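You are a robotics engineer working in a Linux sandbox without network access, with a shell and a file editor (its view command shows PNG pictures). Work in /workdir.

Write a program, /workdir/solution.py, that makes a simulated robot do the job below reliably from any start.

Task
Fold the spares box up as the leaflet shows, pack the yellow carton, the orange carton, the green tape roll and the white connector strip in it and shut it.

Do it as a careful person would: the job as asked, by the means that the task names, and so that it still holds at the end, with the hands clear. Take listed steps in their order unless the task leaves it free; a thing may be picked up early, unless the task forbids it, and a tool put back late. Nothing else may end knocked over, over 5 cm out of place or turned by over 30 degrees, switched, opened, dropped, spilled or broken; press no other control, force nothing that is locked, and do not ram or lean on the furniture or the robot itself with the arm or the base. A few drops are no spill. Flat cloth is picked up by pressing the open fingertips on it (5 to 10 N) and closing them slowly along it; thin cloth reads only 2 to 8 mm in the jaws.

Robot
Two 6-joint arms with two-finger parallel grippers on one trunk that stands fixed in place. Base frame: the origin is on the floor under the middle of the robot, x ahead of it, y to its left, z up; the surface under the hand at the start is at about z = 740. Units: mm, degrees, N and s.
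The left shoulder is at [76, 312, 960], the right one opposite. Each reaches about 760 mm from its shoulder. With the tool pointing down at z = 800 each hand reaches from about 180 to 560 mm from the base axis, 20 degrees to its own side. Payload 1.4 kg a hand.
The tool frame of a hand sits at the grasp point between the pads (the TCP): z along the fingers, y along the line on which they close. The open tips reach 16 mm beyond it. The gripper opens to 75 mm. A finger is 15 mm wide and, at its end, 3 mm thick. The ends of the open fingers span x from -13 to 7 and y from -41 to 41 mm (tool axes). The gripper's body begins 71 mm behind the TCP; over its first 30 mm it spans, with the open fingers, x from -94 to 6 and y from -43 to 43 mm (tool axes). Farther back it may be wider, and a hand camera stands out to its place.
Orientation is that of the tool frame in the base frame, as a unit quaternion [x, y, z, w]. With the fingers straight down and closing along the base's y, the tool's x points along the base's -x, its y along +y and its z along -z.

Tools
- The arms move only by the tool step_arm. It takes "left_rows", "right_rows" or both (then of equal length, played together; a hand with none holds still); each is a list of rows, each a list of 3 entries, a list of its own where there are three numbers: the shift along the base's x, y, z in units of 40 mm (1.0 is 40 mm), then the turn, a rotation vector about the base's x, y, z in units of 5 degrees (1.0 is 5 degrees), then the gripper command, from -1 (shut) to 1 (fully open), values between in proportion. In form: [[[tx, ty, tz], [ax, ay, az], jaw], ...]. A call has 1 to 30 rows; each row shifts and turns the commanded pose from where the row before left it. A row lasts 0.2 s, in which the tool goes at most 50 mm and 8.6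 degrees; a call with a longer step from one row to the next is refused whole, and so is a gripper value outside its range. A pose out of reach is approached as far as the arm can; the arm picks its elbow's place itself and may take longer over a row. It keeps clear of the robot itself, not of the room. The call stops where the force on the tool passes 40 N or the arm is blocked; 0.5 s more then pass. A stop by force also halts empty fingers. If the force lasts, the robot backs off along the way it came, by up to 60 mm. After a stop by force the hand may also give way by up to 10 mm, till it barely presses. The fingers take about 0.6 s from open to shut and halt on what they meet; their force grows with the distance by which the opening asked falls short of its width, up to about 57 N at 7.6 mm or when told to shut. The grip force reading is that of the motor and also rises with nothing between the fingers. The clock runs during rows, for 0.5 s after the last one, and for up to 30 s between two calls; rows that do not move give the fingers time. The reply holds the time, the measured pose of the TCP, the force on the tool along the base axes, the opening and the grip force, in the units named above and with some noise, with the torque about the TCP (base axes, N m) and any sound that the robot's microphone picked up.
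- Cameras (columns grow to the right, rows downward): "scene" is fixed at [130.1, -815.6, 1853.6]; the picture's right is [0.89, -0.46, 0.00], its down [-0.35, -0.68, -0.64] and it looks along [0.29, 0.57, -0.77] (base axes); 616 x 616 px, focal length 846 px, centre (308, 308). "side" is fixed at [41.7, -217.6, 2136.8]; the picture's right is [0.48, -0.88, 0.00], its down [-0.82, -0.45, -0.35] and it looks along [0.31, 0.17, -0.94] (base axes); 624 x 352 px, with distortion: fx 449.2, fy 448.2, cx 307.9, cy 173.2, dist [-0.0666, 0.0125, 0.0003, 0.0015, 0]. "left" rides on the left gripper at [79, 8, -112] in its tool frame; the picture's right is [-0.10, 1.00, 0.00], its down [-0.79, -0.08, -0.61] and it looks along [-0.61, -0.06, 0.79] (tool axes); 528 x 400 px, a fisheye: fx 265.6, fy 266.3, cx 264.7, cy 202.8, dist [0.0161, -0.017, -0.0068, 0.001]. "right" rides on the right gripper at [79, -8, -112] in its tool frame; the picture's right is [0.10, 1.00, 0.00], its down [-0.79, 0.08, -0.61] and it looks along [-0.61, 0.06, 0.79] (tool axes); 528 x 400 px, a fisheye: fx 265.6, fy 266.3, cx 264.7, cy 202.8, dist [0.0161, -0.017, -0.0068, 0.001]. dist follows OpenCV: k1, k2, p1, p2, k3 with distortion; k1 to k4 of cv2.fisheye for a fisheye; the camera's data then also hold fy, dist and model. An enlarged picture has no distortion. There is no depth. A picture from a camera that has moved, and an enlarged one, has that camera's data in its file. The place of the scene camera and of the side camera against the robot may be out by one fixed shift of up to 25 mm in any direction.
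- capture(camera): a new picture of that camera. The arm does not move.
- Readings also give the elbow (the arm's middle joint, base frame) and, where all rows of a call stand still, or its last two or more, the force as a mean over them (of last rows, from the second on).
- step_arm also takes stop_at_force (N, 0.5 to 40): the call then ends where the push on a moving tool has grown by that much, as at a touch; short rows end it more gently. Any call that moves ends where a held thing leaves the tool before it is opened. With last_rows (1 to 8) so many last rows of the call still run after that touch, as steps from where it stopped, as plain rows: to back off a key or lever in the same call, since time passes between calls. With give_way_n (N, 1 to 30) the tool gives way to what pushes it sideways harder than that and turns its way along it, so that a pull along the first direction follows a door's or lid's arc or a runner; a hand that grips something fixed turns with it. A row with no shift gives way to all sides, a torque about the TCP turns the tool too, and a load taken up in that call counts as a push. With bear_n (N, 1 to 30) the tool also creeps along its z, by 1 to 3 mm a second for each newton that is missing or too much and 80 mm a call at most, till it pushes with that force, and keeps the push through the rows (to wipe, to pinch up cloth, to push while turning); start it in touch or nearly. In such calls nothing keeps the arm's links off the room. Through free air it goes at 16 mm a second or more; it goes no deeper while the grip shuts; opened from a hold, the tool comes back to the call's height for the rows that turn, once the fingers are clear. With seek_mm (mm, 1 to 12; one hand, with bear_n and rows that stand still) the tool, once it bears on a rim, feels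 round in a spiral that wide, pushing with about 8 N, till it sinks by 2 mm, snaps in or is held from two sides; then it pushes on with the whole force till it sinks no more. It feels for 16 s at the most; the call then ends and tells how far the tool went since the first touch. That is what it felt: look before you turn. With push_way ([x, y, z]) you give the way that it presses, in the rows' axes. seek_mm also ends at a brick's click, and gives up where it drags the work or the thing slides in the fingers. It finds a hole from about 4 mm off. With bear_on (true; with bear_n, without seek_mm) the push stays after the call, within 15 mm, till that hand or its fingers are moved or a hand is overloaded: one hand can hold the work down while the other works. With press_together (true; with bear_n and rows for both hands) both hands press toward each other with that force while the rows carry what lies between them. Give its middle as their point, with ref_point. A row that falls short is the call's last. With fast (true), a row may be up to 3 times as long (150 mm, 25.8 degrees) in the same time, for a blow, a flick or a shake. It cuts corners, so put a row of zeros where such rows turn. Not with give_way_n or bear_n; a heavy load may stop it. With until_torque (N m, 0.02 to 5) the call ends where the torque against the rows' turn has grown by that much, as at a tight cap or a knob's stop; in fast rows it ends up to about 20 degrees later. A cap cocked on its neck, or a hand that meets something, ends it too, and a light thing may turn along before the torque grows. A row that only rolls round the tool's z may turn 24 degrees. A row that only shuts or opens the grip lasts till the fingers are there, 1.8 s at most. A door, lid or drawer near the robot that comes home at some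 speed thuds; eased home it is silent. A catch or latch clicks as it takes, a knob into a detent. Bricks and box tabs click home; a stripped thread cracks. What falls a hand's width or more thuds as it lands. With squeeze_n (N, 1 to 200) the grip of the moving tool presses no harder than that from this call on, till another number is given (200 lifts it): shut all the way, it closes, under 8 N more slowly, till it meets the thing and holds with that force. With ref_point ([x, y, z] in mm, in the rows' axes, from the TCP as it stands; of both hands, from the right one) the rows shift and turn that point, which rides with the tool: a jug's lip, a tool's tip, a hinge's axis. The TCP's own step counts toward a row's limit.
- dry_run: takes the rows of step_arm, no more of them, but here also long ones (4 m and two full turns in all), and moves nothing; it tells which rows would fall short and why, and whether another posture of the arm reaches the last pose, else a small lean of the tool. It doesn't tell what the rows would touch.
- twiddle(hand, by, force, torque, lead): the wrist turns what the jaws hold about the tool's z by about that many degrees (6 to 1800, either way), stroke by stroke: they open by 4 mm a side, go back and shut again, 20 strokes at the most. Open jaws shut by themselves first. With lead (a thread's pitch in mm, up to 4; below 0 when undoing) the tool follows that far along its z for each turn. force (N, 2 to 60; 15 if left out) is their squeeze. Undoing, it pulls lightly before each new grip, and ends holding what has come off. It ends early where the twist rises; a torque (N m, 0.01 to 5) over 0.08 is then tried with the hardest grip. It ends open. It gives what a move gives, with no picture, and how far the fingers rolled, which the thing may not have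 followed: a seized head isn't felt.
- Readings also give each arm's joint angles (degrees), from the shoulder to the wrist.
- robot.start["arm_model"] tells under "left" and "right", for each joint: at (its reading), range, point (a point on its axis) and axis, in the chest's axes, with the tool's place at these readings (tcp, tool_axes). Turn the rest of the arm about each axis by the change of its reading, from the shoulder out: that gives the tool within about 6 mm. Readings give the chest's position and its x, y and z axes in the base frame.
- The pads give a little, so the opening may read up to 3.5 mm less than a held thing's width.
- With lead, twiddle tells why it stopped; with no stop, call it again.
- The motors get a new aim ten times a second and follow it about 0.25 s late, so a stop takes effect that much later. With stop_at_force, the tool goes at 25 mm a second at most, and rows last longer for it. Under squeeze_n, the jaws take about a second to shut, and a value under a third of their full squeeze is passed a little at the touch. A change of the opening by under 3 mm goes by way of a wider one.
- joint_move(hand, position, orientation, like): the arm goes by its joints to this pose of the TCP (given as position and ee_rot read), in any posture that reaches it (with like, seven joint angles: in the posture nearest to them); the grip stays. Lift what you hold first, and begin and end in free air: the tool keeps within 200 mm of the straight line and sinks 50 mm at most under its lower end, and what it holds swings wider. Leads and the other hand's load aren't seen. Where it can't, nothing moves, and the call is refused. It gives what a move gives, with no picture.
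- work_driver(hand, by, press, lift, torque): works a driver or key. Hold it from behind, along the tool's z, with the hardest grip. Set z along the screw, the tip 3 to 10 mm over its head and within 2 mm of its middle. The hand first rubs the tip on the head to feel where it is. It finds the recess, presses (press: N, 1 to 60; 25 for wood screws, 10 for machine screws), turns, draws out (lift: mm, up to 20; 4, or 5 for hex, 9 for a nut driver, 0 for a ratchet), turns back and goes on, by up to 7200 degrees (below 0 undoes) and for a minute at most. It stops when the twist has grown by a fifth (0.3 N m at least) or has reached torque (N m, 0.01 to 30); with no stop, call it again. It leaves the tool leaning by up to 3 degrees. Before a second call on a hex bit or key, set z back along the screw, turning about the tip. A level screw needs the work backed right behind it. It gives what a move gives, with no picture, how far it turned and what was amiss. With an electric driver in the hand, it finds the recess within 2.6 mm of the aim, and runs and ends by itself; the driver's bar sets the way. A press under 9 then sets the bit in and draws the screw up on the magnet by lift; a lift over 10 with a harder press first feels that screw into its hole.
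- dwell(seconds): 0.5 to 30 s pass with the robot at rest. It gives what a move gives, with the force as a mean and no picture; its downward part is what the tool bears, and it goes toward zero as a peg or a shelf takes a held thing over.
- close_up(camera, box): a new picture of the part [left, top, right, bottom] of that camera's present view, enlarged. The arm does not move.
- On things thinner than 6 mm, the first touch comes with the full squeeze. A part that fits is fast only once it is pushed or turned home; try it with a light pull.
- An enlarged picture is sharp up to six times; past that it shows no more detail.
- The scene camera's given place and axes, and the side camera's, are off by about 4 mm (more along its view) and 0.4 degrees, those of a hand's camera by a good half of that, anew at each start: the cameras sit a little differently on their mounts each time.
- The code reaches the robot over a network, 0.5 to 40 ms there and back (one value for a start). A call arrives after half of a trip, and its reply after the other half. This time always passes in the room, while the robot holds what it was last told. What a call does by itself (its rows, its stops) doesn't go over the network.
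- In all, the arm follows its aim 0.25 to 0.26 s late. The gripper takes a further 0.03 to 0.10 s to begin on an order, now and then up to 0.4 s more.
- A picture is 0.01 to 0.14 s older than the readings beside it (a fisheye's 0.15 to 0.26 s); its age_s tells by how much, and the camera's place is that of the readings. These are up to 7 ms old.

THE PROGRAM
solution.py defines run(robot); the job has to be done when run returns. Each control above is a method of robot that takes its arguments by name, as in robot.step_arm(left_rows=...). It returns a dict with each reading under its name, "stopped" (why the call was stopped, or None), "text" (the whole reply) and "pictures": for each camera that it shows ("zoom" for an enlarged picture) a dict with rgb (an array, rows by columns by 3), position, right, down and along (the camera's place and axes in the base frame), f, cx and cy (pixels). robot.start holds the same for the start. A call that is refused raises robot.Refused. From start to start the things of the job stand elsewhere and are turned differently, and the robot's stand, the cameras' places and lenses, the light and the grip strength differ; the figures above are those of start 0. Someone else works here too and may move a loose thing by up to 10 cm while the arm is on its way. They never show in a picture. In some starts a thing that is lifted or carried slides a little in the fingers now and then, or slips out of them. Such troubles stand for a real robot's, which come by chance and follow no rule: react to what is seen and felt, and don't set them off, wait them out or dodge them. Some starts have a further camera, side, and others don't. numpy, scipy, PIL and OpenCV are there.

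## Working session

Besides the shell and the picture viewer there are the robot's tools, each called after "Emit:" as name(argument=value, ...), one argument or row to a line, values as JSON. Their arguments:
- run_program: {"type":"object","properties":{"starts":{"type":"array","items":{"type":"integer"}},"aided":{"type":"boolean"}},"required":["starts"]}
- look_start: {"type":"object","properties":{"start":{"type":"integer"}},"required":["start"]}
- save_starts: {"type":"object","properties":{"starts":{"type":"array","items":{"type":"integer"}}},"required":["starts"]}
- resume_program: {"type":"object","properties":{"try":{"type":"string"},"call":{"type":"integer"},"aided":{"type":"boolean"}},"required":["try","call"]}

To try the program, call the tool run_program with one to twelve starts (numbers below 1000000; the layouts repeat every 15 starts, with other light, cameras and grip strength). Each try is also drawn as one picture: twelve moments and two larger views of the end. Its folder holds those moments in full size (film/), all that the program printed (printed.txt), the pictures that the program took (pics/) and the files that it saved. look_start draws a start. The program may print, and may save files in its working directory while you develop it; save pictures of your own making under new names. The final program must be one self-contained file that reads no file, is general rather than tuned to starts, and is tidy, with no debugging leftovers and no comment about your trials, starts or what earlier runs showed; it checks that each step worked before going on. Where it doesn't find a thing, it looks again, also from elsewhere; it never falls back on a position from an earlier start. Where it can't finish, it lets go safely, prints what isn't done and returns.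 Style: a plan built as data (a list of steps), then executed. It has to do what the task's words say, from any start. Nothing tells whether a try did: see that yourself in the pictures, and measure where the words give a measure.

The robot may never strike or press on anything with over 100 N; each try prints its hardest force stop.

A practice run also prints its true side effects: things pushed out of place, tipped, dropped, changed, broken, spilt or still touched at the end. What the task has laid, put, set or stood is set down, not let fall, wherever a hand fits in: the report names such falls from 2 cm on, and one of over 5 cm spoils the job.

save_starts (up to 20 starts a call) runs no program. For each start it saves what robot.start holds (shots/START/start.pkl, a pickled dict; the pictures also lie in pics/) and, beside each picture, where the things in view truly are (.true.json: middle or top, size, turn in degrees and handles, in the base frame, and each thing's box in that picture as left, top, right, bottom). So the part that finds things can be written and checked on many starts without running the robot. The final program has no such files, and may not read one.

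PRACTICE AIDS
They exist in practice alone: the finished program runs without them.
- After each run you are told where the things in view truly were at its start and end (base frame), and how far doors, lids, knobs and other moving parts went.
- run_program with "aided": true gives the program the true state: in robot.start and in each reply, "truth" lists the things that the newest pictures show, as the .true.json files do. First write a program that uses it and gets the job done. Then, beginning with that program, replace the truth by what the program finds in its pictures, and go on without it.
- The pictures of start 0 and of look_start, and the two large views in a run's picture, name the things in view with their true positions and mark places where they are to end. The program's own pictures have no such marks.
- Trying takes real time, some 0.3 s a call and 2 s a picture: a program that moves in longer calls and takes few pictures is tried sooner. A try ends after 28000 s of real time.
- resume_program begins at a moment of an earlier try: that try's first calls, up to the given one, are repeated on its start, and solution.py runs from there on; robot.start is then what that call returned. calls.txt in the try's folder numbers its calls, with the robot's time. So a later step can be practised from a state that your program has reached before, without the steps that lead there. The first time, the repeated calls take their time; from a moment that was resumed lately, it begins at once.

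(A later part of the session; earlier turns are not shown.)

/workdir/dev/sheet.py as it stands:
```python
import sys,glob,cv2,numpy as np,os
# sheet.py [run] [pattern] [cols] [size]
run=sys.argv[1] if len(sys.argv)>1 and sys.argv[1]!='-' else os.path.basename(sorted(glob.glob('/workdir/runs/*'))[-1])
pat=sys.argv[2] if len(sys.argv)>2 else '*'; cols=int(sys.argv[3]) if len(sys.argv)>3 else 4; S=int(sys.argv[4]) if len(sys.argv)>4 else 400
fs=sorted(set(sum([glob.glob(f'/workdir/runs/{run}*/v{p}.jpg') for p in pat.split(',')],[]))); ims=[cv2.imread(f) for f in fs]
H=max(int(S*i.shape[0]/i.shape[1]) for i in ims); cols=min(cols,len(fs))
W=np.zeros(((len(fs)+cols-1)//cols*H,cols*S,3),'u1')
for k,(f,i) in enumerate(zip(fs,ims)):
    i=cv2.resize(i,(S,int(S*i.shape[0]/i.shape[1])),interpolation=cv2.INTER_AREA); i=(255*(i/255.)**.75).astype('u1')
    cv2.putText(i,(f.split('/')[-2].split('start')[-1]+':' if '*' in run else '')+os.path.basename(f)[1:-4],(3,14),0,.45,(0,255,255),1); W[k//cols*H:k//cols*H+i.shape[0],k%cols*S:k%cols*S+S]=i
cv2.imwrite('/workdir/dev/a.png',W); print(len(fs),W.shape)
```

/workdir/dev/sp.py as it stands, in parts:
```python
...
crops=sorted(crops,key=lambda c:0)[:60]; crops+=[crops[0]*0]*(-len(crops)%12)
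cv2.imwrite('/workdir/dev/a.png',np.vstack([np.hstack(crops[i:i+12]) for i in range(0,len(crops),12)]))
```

Emit:
run_program(
  starts=[2,5,10,14],
  aided=true,
)

```text
start 2: the program ran to its end; ended at 1855 s after 709 calls; force stops 1, the hardest at 40 N; side effects: none; picture: runs/108_start2/film.png
truly, at the start (base frame, mm): spares box middle [483.0, -224.0, 741.0], turned -3.0 degrees; yellow carton middle [523.0, 201.0, 749.0], turned 176.0 degrees; spares box inside top [483.0, -223.0, 743.0], turned -3.0 degrees; orange carton middle [554.0, 128.0, 749.0], turned 44.0 degrees; green tape roll middle [410.0, 133.0, 749.0], turned 123.0 degrees; white connector strip middle [742.0, 197.0, 748.0], turned 1.0 degrees; spares box left back ear middle [377.0, -114.0, 741.0], turned to 0.0 degrees (shut 90.0, open 0.0); brass thumb nut middle [355.0, 465.0, 747.0], turned -90.0 degrees; ring burr middle [355.0, 540.0, 752.0], turned -90.0 degrees; spares box left side middle [372.0, -219.0, 741.0], turned to 0.0 degrees (shut 90.0, open 0.0); rusty burr middle [355.0, 375.0, 755.0], turned -90.0 degrees; spares box left lid wing middle [392.0, -10.0, 741.0], turned to 0.0 degrees (shut 90.0, open 0.0); spares box back wall middle [488.0, -119.0, 741.0], turned to -0.0 degrees (shut 90.0, open 0.0); coffee grinder middle [495.0, 465.0, 808.0], turned -90.0 degrees; new burr middle [400.0, 305.0, 755.0], turned -90.0 degrees; spares box lid middle [492.0, -18.0, 741.0], turned to 0.0 degrees (shut 90.0, open 0.0)
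truly, at the end (base frame, mm): spares box middle [426.0, -162.0, 741.0], turned -15.0 degrees; yellow carton middle [523.0, 201.0, 749.0], turned 176.0 degrees; spares box inside top [427.0, -161.0, 743.0], turned -15.0 degrees; orange carton middle [559.0, 162.0, 749.0], turned 10.0 degrees; green tape roll middle [397.0, 154.0, 749.0], turned 145.0 degrees; white connector strip middle [742.0, 197.0, 748.0], turned 1.0 degrees; rusty burr middle [355.0, 375.0, 755.0], turned -90.0 degrees; spares box wall top middle [405.0, -238.0, 790.0], turned to 87.1 degrees (shut 90.0, open 0.0); spares box left front ear middle [350.0, -223.0, 765.0], turned to 89.6 degrees (shut 90.0, open 0.0); spares box front wall middle [404.0, -241.0, 766.0], turned to 89.4 degrees (shut 90.0, open 0.0); spares box inner wall middle [406.0, -234.0, 766.0], turned to 92.0 degrees (shut 90.0, open 0.0); new burr middle [400.0, 305.0, 755.0], turned -90.0 degrees; brass thumb nut middle [355.0, 465.0, 747.0], turned -90.0 degrees; spares box right front ear middle [461.0, -253.0, 766.0], turned to 89.6 degrees (shut 90.0, open 0.0); spares box left side middle [343.0, -139.0, 766.0], turned to 91.0 degrees (shut 90.0, open 0.0); ring burr middle [355.0, 540.0, 752.0], turned -90.0 degrees
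truly, parts that move: spares box left back ear turns from 90 (shut) to 0 (open) degrees: 0 at the start, -5.7 to 140.9 on the way, 82.4 at the end; spares box left side turns from 90 (shut) to 0 (open) degrees: 0 at the start, 0 to 138.4 on the way, 91 at the end; spares box left lid wing turns from 90 (shut) to 0 (open) degrees: 0 at the start, 0 to 111.5 on the way, 65.5 at the end; spares box back wall turns from 90 (shut) to 0 (open) degrees: -0 at the start, -5.2 to 4.9 on the way, -0 at the end; spares box lid turns from 90 (shut) to 0 (open) degrees: 0 at the start, -0.1 to 5.1 on the way, -0 at the end; spares box left front ear turns from 90 (shut) to 0 (open) degrees: -0 at the start, -5.5 to 140.5 on the way, 89.6 at the end; spares box wall top turns from 90 (shut) to 0 (open) degrees: -0 at the start, -2.6 to 93.9 on the way, 87.1 at the end; spares box front wall turns from 90 (shut) to 0 (open) degrees: -0 at the start, -0.4 to 90.5 on the way, 89.4 at the end
['CK 317 step 6']
FAILED at 405 the box does not come within reach
FAILED at 575 the left lid wing does not stay folded
FAILED at 704 the left lid wing does not stay folded
UNDONE 7 the left lid wing does not stay folded

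start 5: the program ran to its end; ended at 1914 s after 759 calls; force stops 1, the hardest at 40 N; side effects: none; picture: runs/108_start5/film.png
truly, at the start (base frame, mm): spares box middle [470.0, -282.0, 741.0], turned -6.0 degrees; yellow carton middle [394.0, 245.0, 749.0], turned -91.0 degrees; spares box inside top [471.0, -280.0, 743.0], turned -6.0 degrees; orange carton middle [607.0, 140.0, 749.0], turned 73.0 degrees; green tape roll middle [311.0, 117.0, 749.0], turned -114.0 degrees; white connector strip middle [508.0, 228.0, 748.0], turned 36.0 degrees; spares box left back ear middle [372.0, -165.0, 741.0], turned to 0.0 degrees (shut 90.0, open 0.0); spares box left side middle [360.0, -270.0, 741.0], turned to 0.0 degrees (shut 90.0, open 0.0); spares box left lid wing middle [393.0, -63.0, 741.0], turned to 0.0 degrees (shut 90.0, open 0.0); spares box back wall middle [482.0, -177.0, 741.0], turned to -0.0 degrees (shut 90.0, open 0.0); rusty burr middle [355.0, 425.0, 755.0], turned -90.0 degrees; brass thumb nut middle [355.0, 515.0, 747.0], turned -90.0 degrees; spares box lid middle [493.0, -77.0, 741.0], turned to 0.0 degrees (shut 90.0, open 0.0); spares box left front ear middle [349.0, -377.0, 741.0], turned to -0.0 degrees (shut 90.0, open 0.0); ring burr middle [355.0, 590.0, 752.0], turned -90.0 degrees; new burr middle [400.0, 355.0, 755.0], turned -90.0 degrees
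truly, at the end (base frame, mm): spares box middle [407.0, -172.0, 741.0], turned 10.0 degrees; yellow carton middle [394.0, 245.0, 749.0], turned -91.0 degrees; spares box inside top [407.0, -170.0, 743.0], turned 10.0 degrees; orange carton middle [607.0, 140.0, 749.0], turned 73.0 degrees; green tape roll middle [296.0, 161.0, 749.0], turned -116.0 degrees; white connector strip middle [508.0, 228.0, 748.0], turned 36.0 degrees; spares box left front ear middle [364.0, -259.0, 766.0], turned to 89.6 degrees (shut 90.0, open 0.0); spares box wall top middle [421.0, -249.0, 790.0], turned to 82.9 degrees (shut 90.0, open 0.0); rusty burr middle [355.0, 425.0, 755.0], turned -90.0 degrees; spares box left side middle [322.0, -187.0, 766.0], turned to 89.4 degrees (shut 90.0, open 0.0); spares box front wall middle [421.0, -253.0, 766.0], turned to 89.4 degrees (shut 90.0, open 0.0); new burr middle [400.0, 355.0, 755.0], turned -90.0 degrees; spares box inner wall middle [420.0, -245.0, 767.0], turned to 96.2 degrees (shut 90.0, open 0.0); brass thumb nut middle [355.0, 515.0, 747.0], turned -90.0 degrees; spares box right front ear middle [477.0, -239.0, 766.0], turned to 89.6 degrees (shut 90.0, open 0.0); spares box left back ear middle [334.0, -101.0, 766.0], turned to 82.1 degrees (shut 90.0, open 0.0)
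truly, parts that move: spares box left back ear turns from 90 (shut) to 0 (open) degrees: 0 at the start, -7.1 to 140.5 on the way, 82.1 at the end; spares box left side turns from 90 (shut) to 0 (open) degrees: 0 at the start, 0 to 139.5 on the way, 89.4 at the end; spares box left lid wing turns from 90 (shut) to 0 (open) degrees: 0 at the start, 0 to 133.9 on the way, 79.6 at the end; spares box back wall turns from 90 (shut) to 0 (open) degrees: -0 at the start, -4.7 to 6.2 on the way, -0 at the end; spares box lid turns from 90 (shut) to 0 (open) degrees: 0 at the start, -0.2 to 3.9 on the way, -0 at the end; spares box left front ear turns from 90 (shut) to 0 (open) degrees: -0 at the start, -6.8 to 139.1 on the way, 89.6 at the end; spares box front wall turns from 90 (shut) to 0 (open) degrees: -0 at the start, -0.2 to 91.1 on the way, 89.4 at the end; spares box wall top turns from 90 (shut) to 0 (open) degrees: -0 at the start, -1.1 to 89 on the way, 82.9 at the end
['CK 353 step 6']
FAILED at 487 the left lid wing does not stay folded
FAILED at 632 the left lid wing does not stay folded
FAILED at 754 the left lid wing does not stay folded
UNDONE 7 the left lid wing does not stay folded

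start 10: the program ran to its end; ended at 1950 s after 775 calls; force stops 0; side effects: none; picture: runs/108_start10/film.png
truly, at the start (base frame, mm): spares box middle [406.0, -265.0, 741.0], turned -2.0 degrees; yellow carton middle [363.0, 164.0, 749.0], turned -159.0 degrees; spares box inside top [406.0, -264.0, 743.0], turned -2.0 degrees; orange carton middle [494.0, 104.0, 749.0], turned -81.0 degrees; green tape roll middle [266.0, -46.0, 749.0], turned -94.0 degrees; white connector strip middle [290.0, 187.0, 748.0], turned -113.0 degrees; coffee grinder middle [445.0, 465.0, 808.0], turned -90.0 degrees; ring burr middle [305.0, 540.0, 752.0], turned -90.0 degrees; brass thumb nut middle [305.0, 465.0, 747.0], turned -90.0 degrees; spares box left back ear middle [299.0, -156.0, 741.0], turned to 0.0 degrees (shut 90.0, open 0.0); rusty burr middle [305.0, 375.0, 755.0], turned -90.0 degrees; hopper lid middle [420.0, 625.0, 754.0], turned -90.0 degrees; spares box left lid wing middle [313.0, -52.0, 741.0], turned to 0.0 degrees (shut 90.0, open 0.0); spares box back wall middle [409.0, -160.0, 741.0], turned to -0.0 degrees (shut 90.0, open 0.0); spares box left side middle [295.0, -261.0, 741.0], turned to 0.0 degrees (shut 90.0, open 0.0); spares box lid middle [413.0, -59.0, 741.0], turned to 0.0 degrees (shut 90.0, open 0.0)
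truly, at the end (base frame, mm): spares box middle [420.0, -207.0, 741.0], turned 14.0 degrees; yellow carton middle [444.0, -157.0, 752.0], turned -166.0 degrees; spares box inside top [420.0, -206.0, 743.0], turned 14.0 degrees; orange carton middle [405.0, -248.0, 752.0], turned -164.0 degrees; green tape roll middle [257.0, -46.0, 749.0], turned -89.0 degrees; white connector strip middle [365.0, -174.0, 751.0], turned -165.0 degrees; rusty burr middle [305.0, 375.0, 755.0], turned -90.0 degrees; new burr middle [350.0, 305.0, 755.0], turned -90.0 degrees; spares box left front ear middle [383.0, -298.0, 766.0], turned to 89.6 degrees (shut 90.0, open 0.0); spares box left side middle [336.0, -229.0, 766.0], turned to 88.8 degrees (shut 90.0, open 0.0); spares box wall top middle [440.0, -283.0, 790.0], turned to 78.7 degrees (shut 90.0, open 0.0); brass thumb nut middle [305.0, 465.0, 747.0], turned -90.0 degrees; spares box inner wall middle [439.0, -280.0, 767.0], turned to 100.3 degrees (shut 90.0, open 0.0); spares box front wall middle [440.0, -287.0, 766.0], turned to 89.5 degrees (shut 90.0, open 0.0); coffee grinder middle [445.0, 465.0, 808.0], turned -90.0 degrees; scrap tray middle [490.0, 300.0, 751.0], turned -90.0 degrees
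truly, parts that move: spares box left back ear turns from 90 (shut) to 0 (open) degrees: 0 at the start, -13.6 to 140.1 on the way, 82 at the end; spares box left lid wing turns from 90 (shut) to 0 (open) degrees: 0 at the start, 0 to 138.2 on the way, 82 at the end; spares box back wall turns from 90 (shut) to 0 (open) degrees: -0 at the start, -5 to 6.3 on the way, 0 at the end; spares box left side turns from 90 (shut) to 0 (open) degrees: 0 at the start, -0.1 to 142.5 on the way, 88.8 at the end; spares box lid turns from 90 (shut) to 0 (open) degrees: 0 at the start, -0.3 to 3.8 on the way, -0 at the end; spares box left front ear turns from 90 (shut) to 0 (open) degrees: -0 at the start, -13.3 to 139.5 on the way, 89.6 at the end; spares box front wall turns from 90 (shut) to 0 (open) degrees: -0 at the start, -0.2 to 90.5 on the way, 89.5 at the end; spares box wall top turns from 90 (shut) to 0 (open) degrees: -0 at the start, -0.2 to 85 on the way, 78.7 at the end
['CK 680 step 8']
FAILED at 152 the left side does not stay folded
FAILED at 583 the left lid wing does not stay folded
FAILED at 755 the left hand cannot rise over [245. -49. 829.]
FAILED at 763 the left hand cannot rise over [245. -49. 830.]
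FAILED at 771 the left hand cannot rise over [245. -49. 829.]
UNDONE 9 the left hand cannot rise over [245. -49. 829.]

start 14: the program ran to its end; ended at 1744 s after 687 calls; force stops 1, the hardest at 40 N; side effects: none; picture: runs/108_start14/film.png
truly, at the start (base frame, mm): spares box middle [443.0, -263.0, 741.0], turned -14.0 degrees; yellow carton middle [357.0, 113.0, 749.0], turned 131.0 degrees; spares box inside top [443.0, -261.0, 743.0], turned -14.0 degrees; orange carton middle [723.0, 91.0, 749.0], turned -16.0 degrees; green tape roll middle [465.0, 114.0, 749.0], turned 155.0 degrees; white connector strip middle [542.0, 188.0, 748.0], turned -163.0 degrees; brass thumb nut middle [355.0, 515.0, 747.0], turned -90.0 degrees; spares box left side middle [335.0, -236.0, 741.0], turned to 0.0 degrees (shut 90.0, open 0.0); rusty burr middle [355.0, 425.0, 755.0], turned -90.0 degrees; ring burr middle [355.0, 590.0, 752.0], turned -90.0 degrees; coffee grinder middle [495.0, 515.0, 808.0], turned -90.0 degrees; spares box left back ear middle [361.0, -134.0, 741.0], turned to 0.0 degrees (shut 90.0, open 0.0); spares box back wall middle [468.0, -160.0, 741.0], turned to -0.0 degrees (shut 90.0, open 0.0); spares box left front ear middle [309.0, -341.0, 741.0], turned to -0.0 degrees (shut 90.0, open 0.0); spares box front wall middle [417.0, -366.0, 741.0], turned to -0.0 degrees (shut 90.0, open 0.0); new burr middle [400.0, 355.0, 755.0], turned -90.0 degrees
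truly, at the end (base frame, mm): spares box middle [481.0, -255.0, 742.0], turned -4.0 degrees; yellow carton middle [355.0, 116.0, 749.0], turned 130.0 degrees; spares box inside top [481.0, -253.0, 743.0], turned -4.0 degrees; orange carton middle [723.0, 91.0, 749.0], turned -16.0 degrees; green tape roll middle [468.0, 115.0, 749.0], turned 155.0 degrees; white connector strip middle [542.0, 188.0, 748.0], turned -163.0 degrees; rusty burr middle [355.0, 425.0, 755.0], turned -90.0 degrees; new burr middle [400.0, 355.0, 755.0], turned -90.0 degrees; spares box left front ear middle [420.0, -330.0, 765.0], turned to 89.6 degrees (shut 90.0, open 0.0); spares box left side middle [396.0, -249.0, 766.0], turned to 91.6 degrees (shut 90.0, open 0.0); spares box wall top middle [477.0, -333.0, 790.0], turned to 89.1 degrees (shut 90.0, open 0.0); spares box front wall middle [476.0, -336.0, 766.0], turned to 89.4 degrees (shut 90.0, open 0.0); spares box inner wall middle [477.0, -329.0, 766.0], turned to 90.1 degrees (shut 90.0, open 0.0); brass thumb nut middle [355.0, 515.0, 747.0], turned -90.0 degrees; spares box left back ear middle [427.0, -170.0, 765.0], turned to 82.6 degrees (shut 90.0, open 0.0); coffee grinder middle [495.0, 515.0, 808.0], turned -90.0 degrees
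truly, parts that move: spares box left side turns from 90 (shut) to 0 (open) degrees: 0 at the start, 0 to 141.2 on the way, 91.6 at the end; spares box left back ear turns from 90 (shut) to 0 (open) degrees: 0 at the start, -10.8 to 141.1 on the way, 82.6 at the end; spares box back wall turns from 90 (shut) to 0 (open) degrees: -0 at the start, -4.3 to 5.5 on the way, -0.1 at the end; spares box left front ear turns from 90 (shut) to 0 (open) degrees: -0 at the start, -10.5 to 139.9 on the way, 89.6 at the end; spares box front wall turns from 90 (shut) to 0 (open) degrees: -0 at the start, -0.5 to 90.7 on the way, 89.4 at the end; spares box wall top turns from 90 (shut) to 0 (open) degrees: -0 at the start, -3.2 to 97.8 on the way, 89.1 at the end; spares box right side turns from 90 (shut) to 0 (open) degrees: 0 at the start, 0 to 140.7 on the way, 91 at the end; spares box inner wall turns from 90 (shut) to 0 (open) degrees: 0 at the start, -1.7 to 110.4 on the way, 90.1 at the end
['CK 307 step 6']
FAILED at 448 the left lid wing does not stay folded
FAILED at 568 the left lid wing does not stay folded
FAILED at 683 the box does not come within reach
UNDONE 7 the box does not come within reach
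```

```bash
cd /workdir/dev; cat > tr.py <<'EOF'
# tr.py run_glob [from [to]] [-v]: compact trace
import sys,glob,re
v='-v' in sys.argv; A=[a for a in sys.argv[1:] if a!='-v']; lo=int(A[1]) if len(A)>1 else 0; hi=int(A[2]) if len(A)>2 else 1e9
for d in sorted(glob.glob(f'/workdir/runs/{A[0].replace(":","_start")}'+('' if ':' in A[0] else '*'))):
    print('==',d.split('/')[-1]); n=0; out=''
    for l in open(d+'/trace.txt'):
        m=re.search(r'(?:^|\] |CK |at |!! )(\d+) ',l); n=int(m[1]) if m else n
        if not lo<=n<=hi: continue
        if v: out+=l; continue
        if l.strip().startswith('lag') or not l.strip(): continue
        l=re.sub(r'\d+   [lr] g.*','',l); l=re.sub(r'\[[\d. ]+\]','',l); l=re.sub(r'seen \S+ /\S+ t0','',l); l=re.sub(r'!! \d+ row \d+ ','!',l); l=re.sub(r' m\d+','',l) if 0 else l
        out+=re.sub(r'\s+',' ',l).replace(' held','H')+('\n' if l.startswith(('CK','FAIL')) else '')
    print(out)
EOF
python3 tr.py 108:2 0 500;  python3 tr.py 108:5 0 490; python3 tr.py 108:10; python3 tr.py 108:14 0 450
```

```text
== 108_start2
 NOFIT 23  NOFIT 25  NOFIT 11  NOFIT 13  NOFIT 21  NOFIT 19  NOFIT 4  NOFIT 7  NOFIT 4 26 survey 474,-231,-4 /483,-224,-3 t0 l=0/? {'y': '522,191,174', 'o': '555,122,42', 'g': '411,127,88', 'w': '739,187,180'} CK 26 step 0 
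[r ls m96] 42 ls=15/15 [r ls m364] !(right): force 40 N  57 ls=48/49 [r ls m450H] 71 ls=85/82 [r slide 465,-238,-12 m20] 81 l=0/? [r rs m167] 100 rs=-6/0 [r rs m146] 116 rs=21/29 [r rs m228] 132 rs=56/60 [r rs m450H] 146 rs=83/84 CK 146 step 1 
[r lbe m-41H] 161 lbe=85/84 [r lfe m-46H] 170 lfe=82/84 [r rfe m-46H] 179 rfe=82/84 [r slide 443,-267,-14 m20] 190 l=0/? [r rbe m-51H] 202 rbe=78/76 CK 202 step 2 
[r iw m118] 221 fw=0/0 wt=0/-2 iw=3/7 [r iw m127] 237 fw=0/0 wt=0/0 iw=21/22 CK 237 step 3 
[r fw m70H] 262 fw=55/51 wt=0/1 iw=24/29 CK 262 step 4 
[r iw m48H] 283 fw=54/51 wt=2/43 iw=56/13 CK 283 step 5 
[r fw m0H] !(right): theH thing left the tool ['heard: click, click'] [-1.2 0.6 20.2] [-0.8 -0.4 3.2]  317 fw=103/89 wt=86/88 iw=126/91 lfe=89/90 rfe=89/90 ls=91/89 rs=90/89 CK 317 step 6 
[r slide 430,-264,-5 m20] 327 l=0/? [r llw m76] 341 llw=10/12 [r llw m106] 353 llw=21/22 [r llw m307] 363 llw=49/54 [r slide 434,-239,-16 m16] 370 l=0/? [r slide 437,-245,-17 m20] 377 l=0/? [r slide 439,-245,-18 m20] 384 l=0/? [r slide 438,-245,-18 m20] 391 l=0/? [r slide 436,-244,-19 m20] 398 l=0/? [r slide 435,-244,-19 m20] 405 l=0/? FAILED at 405 the box does not come within reach 
411 l=0/? [r slide 434,-238,-19 m20] 419 l=0/? [r slide 435,-244,-20 m20] 426 l=0/? [r slide 436,-247,-21 m20] 433 l=0/? [r slide 439,-249,-21 m20] 440 l=0/? [r slide 441,-251,-22 m20] 447 l=0/? [r llw m456H] 464 llw=43/45 [r llw m353] 482 llw=67/66 [r llw m456H] 499 llw=65/66 
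== 108_start5
 NOFIT 25  NOFIT 23  NOFIT 21  NOFIT 19  NOFIT 11  NOFIT 13  NOFIT 4  NOFIT 7  NOFIT 4 26 survey 470,-289,-7 /470,-282,-6 t0 l=0/? {'y': '403,239,88', 'o': '610,128,72', 'g': '320,110,80', 'w': '516,221,35'} CK 26 step 0 
[r ls m96] 40 ls=15/15 [r ls m363] !(right): force 40 N  53 ls=55/57 [r ls m450H] 67 ls=85/83 [r slide 462,-290,-14 m20] 77 l=0/? [r rs m167] 95 rs=30/30 [r rs m258] !(right): theH thing left the tool  !(right): theH thing left the tool  !(right): theH thing left the tool  120 rs=2/55 [r rs m174] NOFIT 122 124 rs=4/55 [r rs m174] NOFIT 126 128 rs=5/55 [r rs m174] NOFIT 130 132 rs=5/55 [r rs m174] NOFIT 134 136 rs=6/55 [r rs m174] NOFIT 138 140 rs=6/55 [r rs m174] 156 rs=63/63 [r rs m450H] 170 rs=83/81 CK 170 step 1 
[r lfe m-41H] 179 lfe=80/83 [r lbe m-41H] 197 lbe=83/84 [r rfe m-46H] 206 rfe=83/84 [r slide 434,-287,-14 m20] 218 l=0/? [r rbe m-51H] 231 rbe=80/78 CK 231 step 2 
[r iw m118] !(right): theH thing left the tool  256 fw=0/0 wt=0/-1 iw=3/6 [r iw m126] 272 fw=0/0 wt=0/0 iw=17/18 CK 272 step 3 
[r fw m60H] 298 fw=52/51 wt=0/1 iw=30/31 CK 298 step 4 
[r iw m55H] 319 fw=53/52 wt=38/49 iw=24/13 CK 319 step 5 
[r fw m0H] !(right): theH thing left the tool [ 0.4 -0.2 2.8]  !! 343 ['heard: click, click']  353 fw=107/89 wt=86/83 iw=126/96 lfe=92/90 rfe=89/90 ls=90/89 rs=89/89 CK 353 step 6 
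[r slide 450,-288,-3 m20]  NOFIT 364  NOFIT 364  NOFIT 364  NOFIT 364  NOFIT 366  NOFIT 366  NOFIT 366  NOFIT 366  NOFIT 368  NOFIT 368  NOFIT 368  NOFIT 368 370 l=0/? [r llw m76] 383 llw=13/14 [r llw m304] 395 llw=51/52 [r llw m466H] 411 llw=51/52 [r llw m468H] 422 llw=50/52 [r llw m468H] 433 llw=50/52 [r llw m468H] 444 llw=50/52 [r llw m468H] 454 llw=50/52 [r llw m468H] 465 llw=50/52 [r llw m468H] 476 llw=50/52 [r llw m468H] 487 llw=50/52 FAILED at 487 the left lid wing does not stay folded 
 !(left): the arm was blocked (hand on something outside) [-0.2 1.7 13.8] [ 0.3 -0.6 1.6] 
== 108_start10
 NOFIT 25  NOFIT 23  NOFIT 21  NOFIT 11  NOFIT 19  NOFIT 13  NOFIT 9  NOFIT 4  NOFIT 7  NOFIT 4 26 survey 406,-264,-1 /406,-265,-2 t0 l=0/? {'y': '359,163,21', 'o': '484,104,100', 'g': '262,-48,194', 'w': '285,188,66'} CK 26 step 0 
[r rs m168] 42 rs=29/31 [r rs m254] 58 rs=-8/55 [r rs m143] 74 rs=59/61 [r rs m450H] 88 rs=73/73 [r rs m450H] 99 rs=71/71 [r rs m450H] 110 rs=75/76 [r rs m450H] 119 rs=73/74 [r rs m450H] 130 rs=72/73 [r rs m450H] 141 rs=79/79 [r rs m450H] 152 rs=72/72 FAILED at 152 the left side does not stay folded 
160 rs=72/72 [r rs m450H] 174 rs=77/77 [r rs m450H] 184 rs=68/68 [r rs m450H] 195 rs=77/77 [r rs m450H] 206 rs=83/83 [r ls m119] 225 ls=2/0 [r ls m127] !(right): theH thing left the tool  239 ls=20/21 [r ls m356] !! 240 ["right hand out of reach, approached as far as the arm can: row 26 (row 26: the arm would meet the robot's body; short by 1.0 mm and 3.0 degrees)"]  !! 241 ["right hand out of reach, approached as far as the arm can: row 1 (row 1: the arm would meet the robot's body; short by 2.0 mm and 3.0 degrees)"]  !! 242 ["right hand out of reach, approached as far as the arm can: row 1 (row 1: the arm would meet the robot's body; short by 2.0 mm and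 4.0 degrees)"]  !! 243 ["right hand out of reach, approached as far as the arm can: row 1 (row 1: the arm would meet the robot's body; short by 10.0 mm and 5.0 degrees)"]  !! 244 ["right hand out of reach, approached as far as the arm can: row 1 (row 1: the arm would meet the robot's body; short by 2.0 mm and 4.0 degrees)"]  !! 245 ["right hand out of reach, approached as far as the arm can: row 1 (row 1: the arm would meet the robot's body; short by 3.0 mm and 4.0 degrees)"]  !! 246 ["right hand out of reach, approached as far as the arm can: row 1 (row 1: the arm would meet the robot's body; short by 3.0 mm and 4.0 degrees)"]  !! 247 ["right hand out of reach, approached as far as the arm can: row 1 (row 1: the arm would meet the robot's body; short by 2.0 mm and 4.0 degrees)"]  !! 248 ["right hand out of reach, approached as far as the arm can: row 1 (row 1: the arm would meet the robot's body; short by 4.0 mm and 8.0 degrees)"]  !! 249 ["right hand out of reach, approached as far as the arm can: row 1 (row 1: the arm would meet the robot's body; short by 6.0 mm and 8.0 degrees)"]  262 ls=68/66 [r ls m450H] 277 ls=87/85 CK 277 step 1 
[r lfe m-41H] 286 lfe=80/83 [r lbe m-41H] 301 lbe=84/83 [r rfe m-46H] 310 rfe=82/83 [r rbe m-51H] 326 rbe=82/81 CK 326 step 2 
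[r iw m118] 346 fw=0/0 wt=0/0 iw=14/15 [r iw m136] 362 fw=0/0 wt=0/0 iw=25/27 CK 362 step 3 
[r fw m50H] 388 fw=53/52 wt=0/1 iw=34/34 CK 388 step 4 
[r iw m55H] 409 fw=53/52 wt=3/44 iw=135/18 CK 409 step 5 
[r fw m0H] 431 fw=64/52 wt=4/33 iw=34/20 lfe=80/83 rfe=83/? ls=86/69 rs=82/? [r fw m0H] !! 459 ['heard: click, click']  463 fw=107/90 wt=86/79 iw=126/100 lfe=89/? rfe=84/90 ls=90/89 rs=89/89 CK 463 step 6 
[r llw m78] 478 llw=12/12 [l llw m305] 490 llw=34/24 [l llw m348] 502 llw=67/66 [r llw m466H] 517 llw=65/66 [r llw m466H] 528 llw=65/66 [r llw m466H] 539 llw=65/66 [r llw m466H] 550 llw=65/66 [r llw m466H] 561 llw=65/66 [r llw m466H] 572 llw=65/66 [r llw m466H] 583 llw=65/66 FAILED at 583 the left lid wing does not stay folded 
 !(left): the arm was blocked (hand on something outside) ["left hand out of reach, approached as far as the arm can: row 6 (row 6: the arm would meet the robot's body; short by 4.0 mm and 0.0 degrees)"] [-0.4 1.5 13.7] [ 0. -0.1 1.5] 591 llw=65/? [r llw m466H] 607 llw=85/82 [r slide 428,-200,16 m20] 619 l=0/? [l rlw m166] 636 rlw=33/34 [l rlw m455] 648 rlw=93/91 CK 648 step 7 
[r lf m164] 665 lf=32/34 [l lf m340] 680 lf=60/61 CK 680 step 8 
[r pick white t0 l24 s0] 690 True gap 19.3 288,190,67 / 283,167,-114 z777 t2 -> box -42,44,0 698 371,-174,15 / 365,-174,-165 z751 t0  NOFIT 706 [r pick yello t0 l34 s0] 720 True gap 33.3 362,166,21 / 338,150,-159 z775 t1 -> box 42,44,0 728 448,-152,15 / 444,-157,-166 z752 t0 [r pick orang t270 l34 s0] 739 True gap 56.3 516,122,144 / 510,101,-34 z771 t1 -> box -21,-30,0 747 406,-240,15 / 405,-248,-164 z752 t0 [l pick green t90 l15 s0] 753 False gap 74.6 0,0,0 / 257,-46,-89 z749 t0 [l pick green t150 l15 s0] FAILED at 755 the left hand cannot rise over [245. -49. 829.] 
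762 lf=60/? [l pick green t150 l15 s0] FAILED at 763 the left hand cannot rise over [245. -49. 830.] 
770 lf=60/? [l pick green t150 l15 s0] FAILED at 771 the left hand cannot rise over [245. -49. 829.] 
UNDONE 9 the left hand cannot rise over [245. -49. 829.] 
== 108_start14
 NOFIT 25  NOFIT 23  NOFIT 21  NOFIT 19  NOFIT 11  NOFIT 13  NOFIT 4  NOFIT 7  NOFIT 4 26 survey 443,-265,-14 /443,-263,-14 t0 l=0/? {'y': '360,111,130', 'o': '721,81,163', 'g': '471,111,192', 'w': '545,184,16'} CK 26 step 0 
[r rs m168] 42 rs=26/30 [r rs m245] !(right): theH thing left the tool  61 rs=58/59 [r rs m450H] 76 rs=66/65 [r rs m450H] 87 rs=83/82 [r ls m115] 105 ls=20/20 [r ls m361] 117 ls=68/66 [r ls m446H] 131 ls=87/84 CK 131 step 1 
[r lbe m-41H] 146 lbe=83/84 [r lfe m-41H] 155 lfe=80/83 [r rfe m-46H] 164 rfe=82/83 [r slide 433,-277,-16 m20] 175 l=0/? [r rbe m-51H] 187 rbe=79/77 CK 187 step 2 
[r iw m118] !(right): force 40 N  210 fw=0/0 wt=0/-1 iw=3/7 [r iw m128] 226 fw=0/0 wt=0/0 iw=18/20 CK 226 step 3 
[r fw m70H] 252 fw=54/52 wt=0/1 iw=24/27 CK 252 step 4 
[r iw m48H] 274 fw=54/52 wt=0/47 iw=64/12 CK 274 step 5 
[r fw m0H] !! 296 ['heard: click, click']  307 fw=91/89 wt=3/90 iw=92/90 lfe=80/? rfe=82/? ls=90/89 rs=89/89 CK 307 step 6 
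[r slide 431,-306,-10 m16] 317 l=0/? [r llw m76] 331 llw=14/13 [r llw m304] 343 llw=49/51 [r slide 462,-302,-19 m20] 350 l=0/? [r slide 464,-307,-3 m16] 357 l=0/? [r llw m466H] 372 llw=73/79 [r llw m468H] 383 llw=73/79 [r llw m468H] 394 llw=73/79 [r llw m468H] 405 llw=73/79 [r llw m468H] 416 llw=73/80 [r llw m468H] 427 llw=73/80 [r llw m468H] 438 llw=73/80 [r llw m468H] 448 llw=73/80 FAILED at 448 the left lid wing does not stay folded 
```

```bash
cd /workdir/dev; python3 tr.py 108:2 363 392 -v; python3 tr.py 108:2 455 500 -v;  python3 tr.py 108:5 400 422 -v; python3 tr.py 108:10 80 111 -v; python3 tr.py 108:10 200 207 -v; python3 tr.py 108:10 412 432 -v; python3 tr.py 108:10 505 518 -v; python3 tr.py 108:10 600 608 -v;python3 tr.py 108:14 65 88 -v;  python3 tr.py 108:14 360 384 -v; python3 sheet.py '108_start*' '0100*,0120*,0058*,0317*,0353*,0409*,0463*,0274*,0307*' 4 400
```

```text
== 108_start2
363 seen 434,-269,-8 /446,-266,-7 t0 llw=49/54 [140.5 160.5]
[r slide 434,-239,-16 m16] 368   r g44/0N(-3,-1,-2) | g2/59N(0,1,-2) | g44/0N(4,3,4)
370 seen 437,-246,-17 /447,-236,-16 t0 l=0/? [187.5 294. ]
[r slide 437,-245,-17 m20] 375   r g44/0N(-3,-3,-2) | g2/59N(0,-1,-1) | g44/0N(4,2,3)
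377 seen 439,-245,-18 /448,-236,-17 t0 l=0/? [182.5 303. ]
[r slide 439,-245,-18 m20] 382   r g44/0N(-4,-2,-2) | g2/59N(-2,0,-3) | g44/0N(2,2,2)
384 seen 438,-245,-19 /447,-236,-17 t0 l=0/? [182.5 303. ]
[r slide 438,-245,-18 m20] 389   r g44/0N(-4,-4,0) | g2/60N(-2,-2,-2) | g44/0N(4,2,3)
391 seen 436,-245,-19 /445,-236,-18 t0 l=0/? [171.9 306.4]

== 108_start2
[r llw m456 held] 462   r g0/46N(8,-3,-8) llw54 | g0/45N(4,7,2) llw45
464 seen 443,-251,-23 /454,-246,-22 t0 llw=43/45 [197.3 297.6]
[r llw m353] 480   r g2/59N(5,5,5) llw48 | g2/59N(11,6,1) llw112 | g40/0N(4,4,7) llw66
482 seen 435,-254,-25 /444,-249,-24 t0 llw=67/66 [140.5 155.5]
[r llw m456 held] 497   r g0/45N(-19,3,25) llw100 | g0/45N(3,1,2) llw66
499 seen 435,-255,-25 /445,-250,-24 t0 llw=65/66 [178.  273.3]

== 108_start5
[r llw m466 held] 409   r g0/43N(-45,-2,18) llw52 | g0/43N(-1,0,-2) llw52
411 seen 459,-284,-5 /461,-278,-4 t0 llw=51/52 [191.5 289. ]
[r llw m468 held] 420   r g0/42N(-45,0,15) llw47 | g0/41N(-1,1,-1) llw52
422 seen 461,-284,-5 /463,-278,-4 t0 llw=50/52 [190.5 286. ]

== 108_start10
[r rs m450 held] 86   r g0/0N(0,-1,5) rs141 | g0/0N(-1,1,-2) rs73
88 seen 423,-263,-1 /424,-264,-2 t0 rs=73/73 [178.5 282.5]
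[r rs m450 held] 97   r g0/40N(0,-4,3) rs142 | g0/40N(0,-2,-2) rs71
99 seen 424,-263,-1 /424,-264,-2 t0 rs=71/71 [182.  285.5]
[r rs m450 held] 108   r g0/44N(-1,-3,4) rs141 | g0/44N(0,-2,0) rs76
110 seen 424,-263,-1 /424,-264,-2 t0 rs=75/76 [179.5 283. ]

== 108_start10
[r rs m450 held] 204   r g0/44N(-1,-2,4) rs141 | g0/44N(-2,-1,-3) rs83
206 seen 407,-238,0 /407,-238,-1 t0 rs=83/83 [178.5 297.5]

== 108_start10
[r fw m0 held] 429   r g68/0N(0,-1,0)F0,0,-2 fw52 wt44 iw18 lfe83 rfe83 ls82 | g33/1N(0,-6,-1) fw83 wt40 iw18 lfe88 rfe88 ls81 | g18/31N(0,-11,5) fw84 wt25 iw21 lfe88 rfe88 ls81 | g17/11N(2,-9,6) fw74 wt25 iw17 lfe86 rfe86 ls79 | g34/16N(57,-35,1) fw44 wt52 iw46 lfe71 rfe83 ls73 | g36/13N(53,-35,-5) fw41 wt55 iw49 lfe72 rfe83 ls76 | g40/0N(9,-5,5) fw60 wt32 iw18 lfe83 ls69
431 seen 445,-234,5 /447,-235,5 t0 fw=64/52 wt=4/33 iw=34/20 lfe=80/83 rfe=83/? ls=86/69 rs=82/? [216.5 278. ]

== 108_start10
[r llw m466 held] 514   r g0/0N(-11,5,24) llw107 | g0/0N(4,-1,2) llw66
517 seen 472,-224,5 /475,-229,5 t0 llw=65/66 [143.5 172.5]

== 108_start10
[r llw m466 held] 605   r g0/42N(-14,-2,0) llw138 | g0/42N(-2,-1,-2) llw82
607 seen 449,-200,8 /452,-202,8 t0 llw=85/82 [134.5 161.5]

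== 108_start14
[r rs m450 held] 74   r g0/0N(4,-5,13) rs120 | g0/0N(-1,-4,-6) rs65
76 seen 447,-264,-17 /441,-263,-17 t0 rs=66/65 [186.5 283. ]
[r rs m450 held] 85   r g0/40N(-2,-4,2) rs141 | g0/41N(1,-3,-4) rs82
87 seen 446,-264,-17 /441,-263,-17 t0 rs=83/82 [174.  261.5]

== 108_start14
[r llw m466 held] 370   r g0/46N(-12,2,1) llw132 | g0/46N(-1,3,-4) llw79
372 seen 467,-306,-3 /468,-306,-3 t0 llw=73/79 [146.8 284.7]
[r llw m468 held] 381   r g0/37N(-13,2,0) llw133 | g0/37N(-1,2,-5) llw79
383 seen 468,-306,-3 /469,-306,-3 t0 llw=73/79 [147.5 285. ]

12 (909, 1600, 3)
```

```bash
cd /workdir/dev; cat > pics.py <<'EOF'
# pics.py cols size run:start:n,n ...
import sys,glob,cv2,numpy as np
cols,S=int(sys.argv[1]),int(sys.argv[2]); ims=[]
for a in sys.argv[3:]:
    r,s,ns=a.split(':')
    for n in ns.split(','):
        for f in glob.glob(f'/workdir/runs/{r}_start{s}/v{int(n):04d}_*.jpg'):
            i=cv2.resize(cv2.imread(f),(S,S*400//528),interpolation=cv2.INTER_AREA); i=(255*(i/255.)**.75).astype('u1'); cv2.putText(i,f'{s}:{n}',(3,14),0,.5,(0,255,255),1); ims.append(i)
ims+=[ims[0]*0]*(-len(ims)%cols); cv2.imwrite('/workdir/dev/a.png',np.vstack([np.hstack(ims[i:i+cols]) for i in range(0,len(ims),cols)]))
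EOF
python3 pics.py 4 450 108:2:283,317 108:5:120,364 108:10:58,409,490 108:14:372
```

```text
(no output)
```

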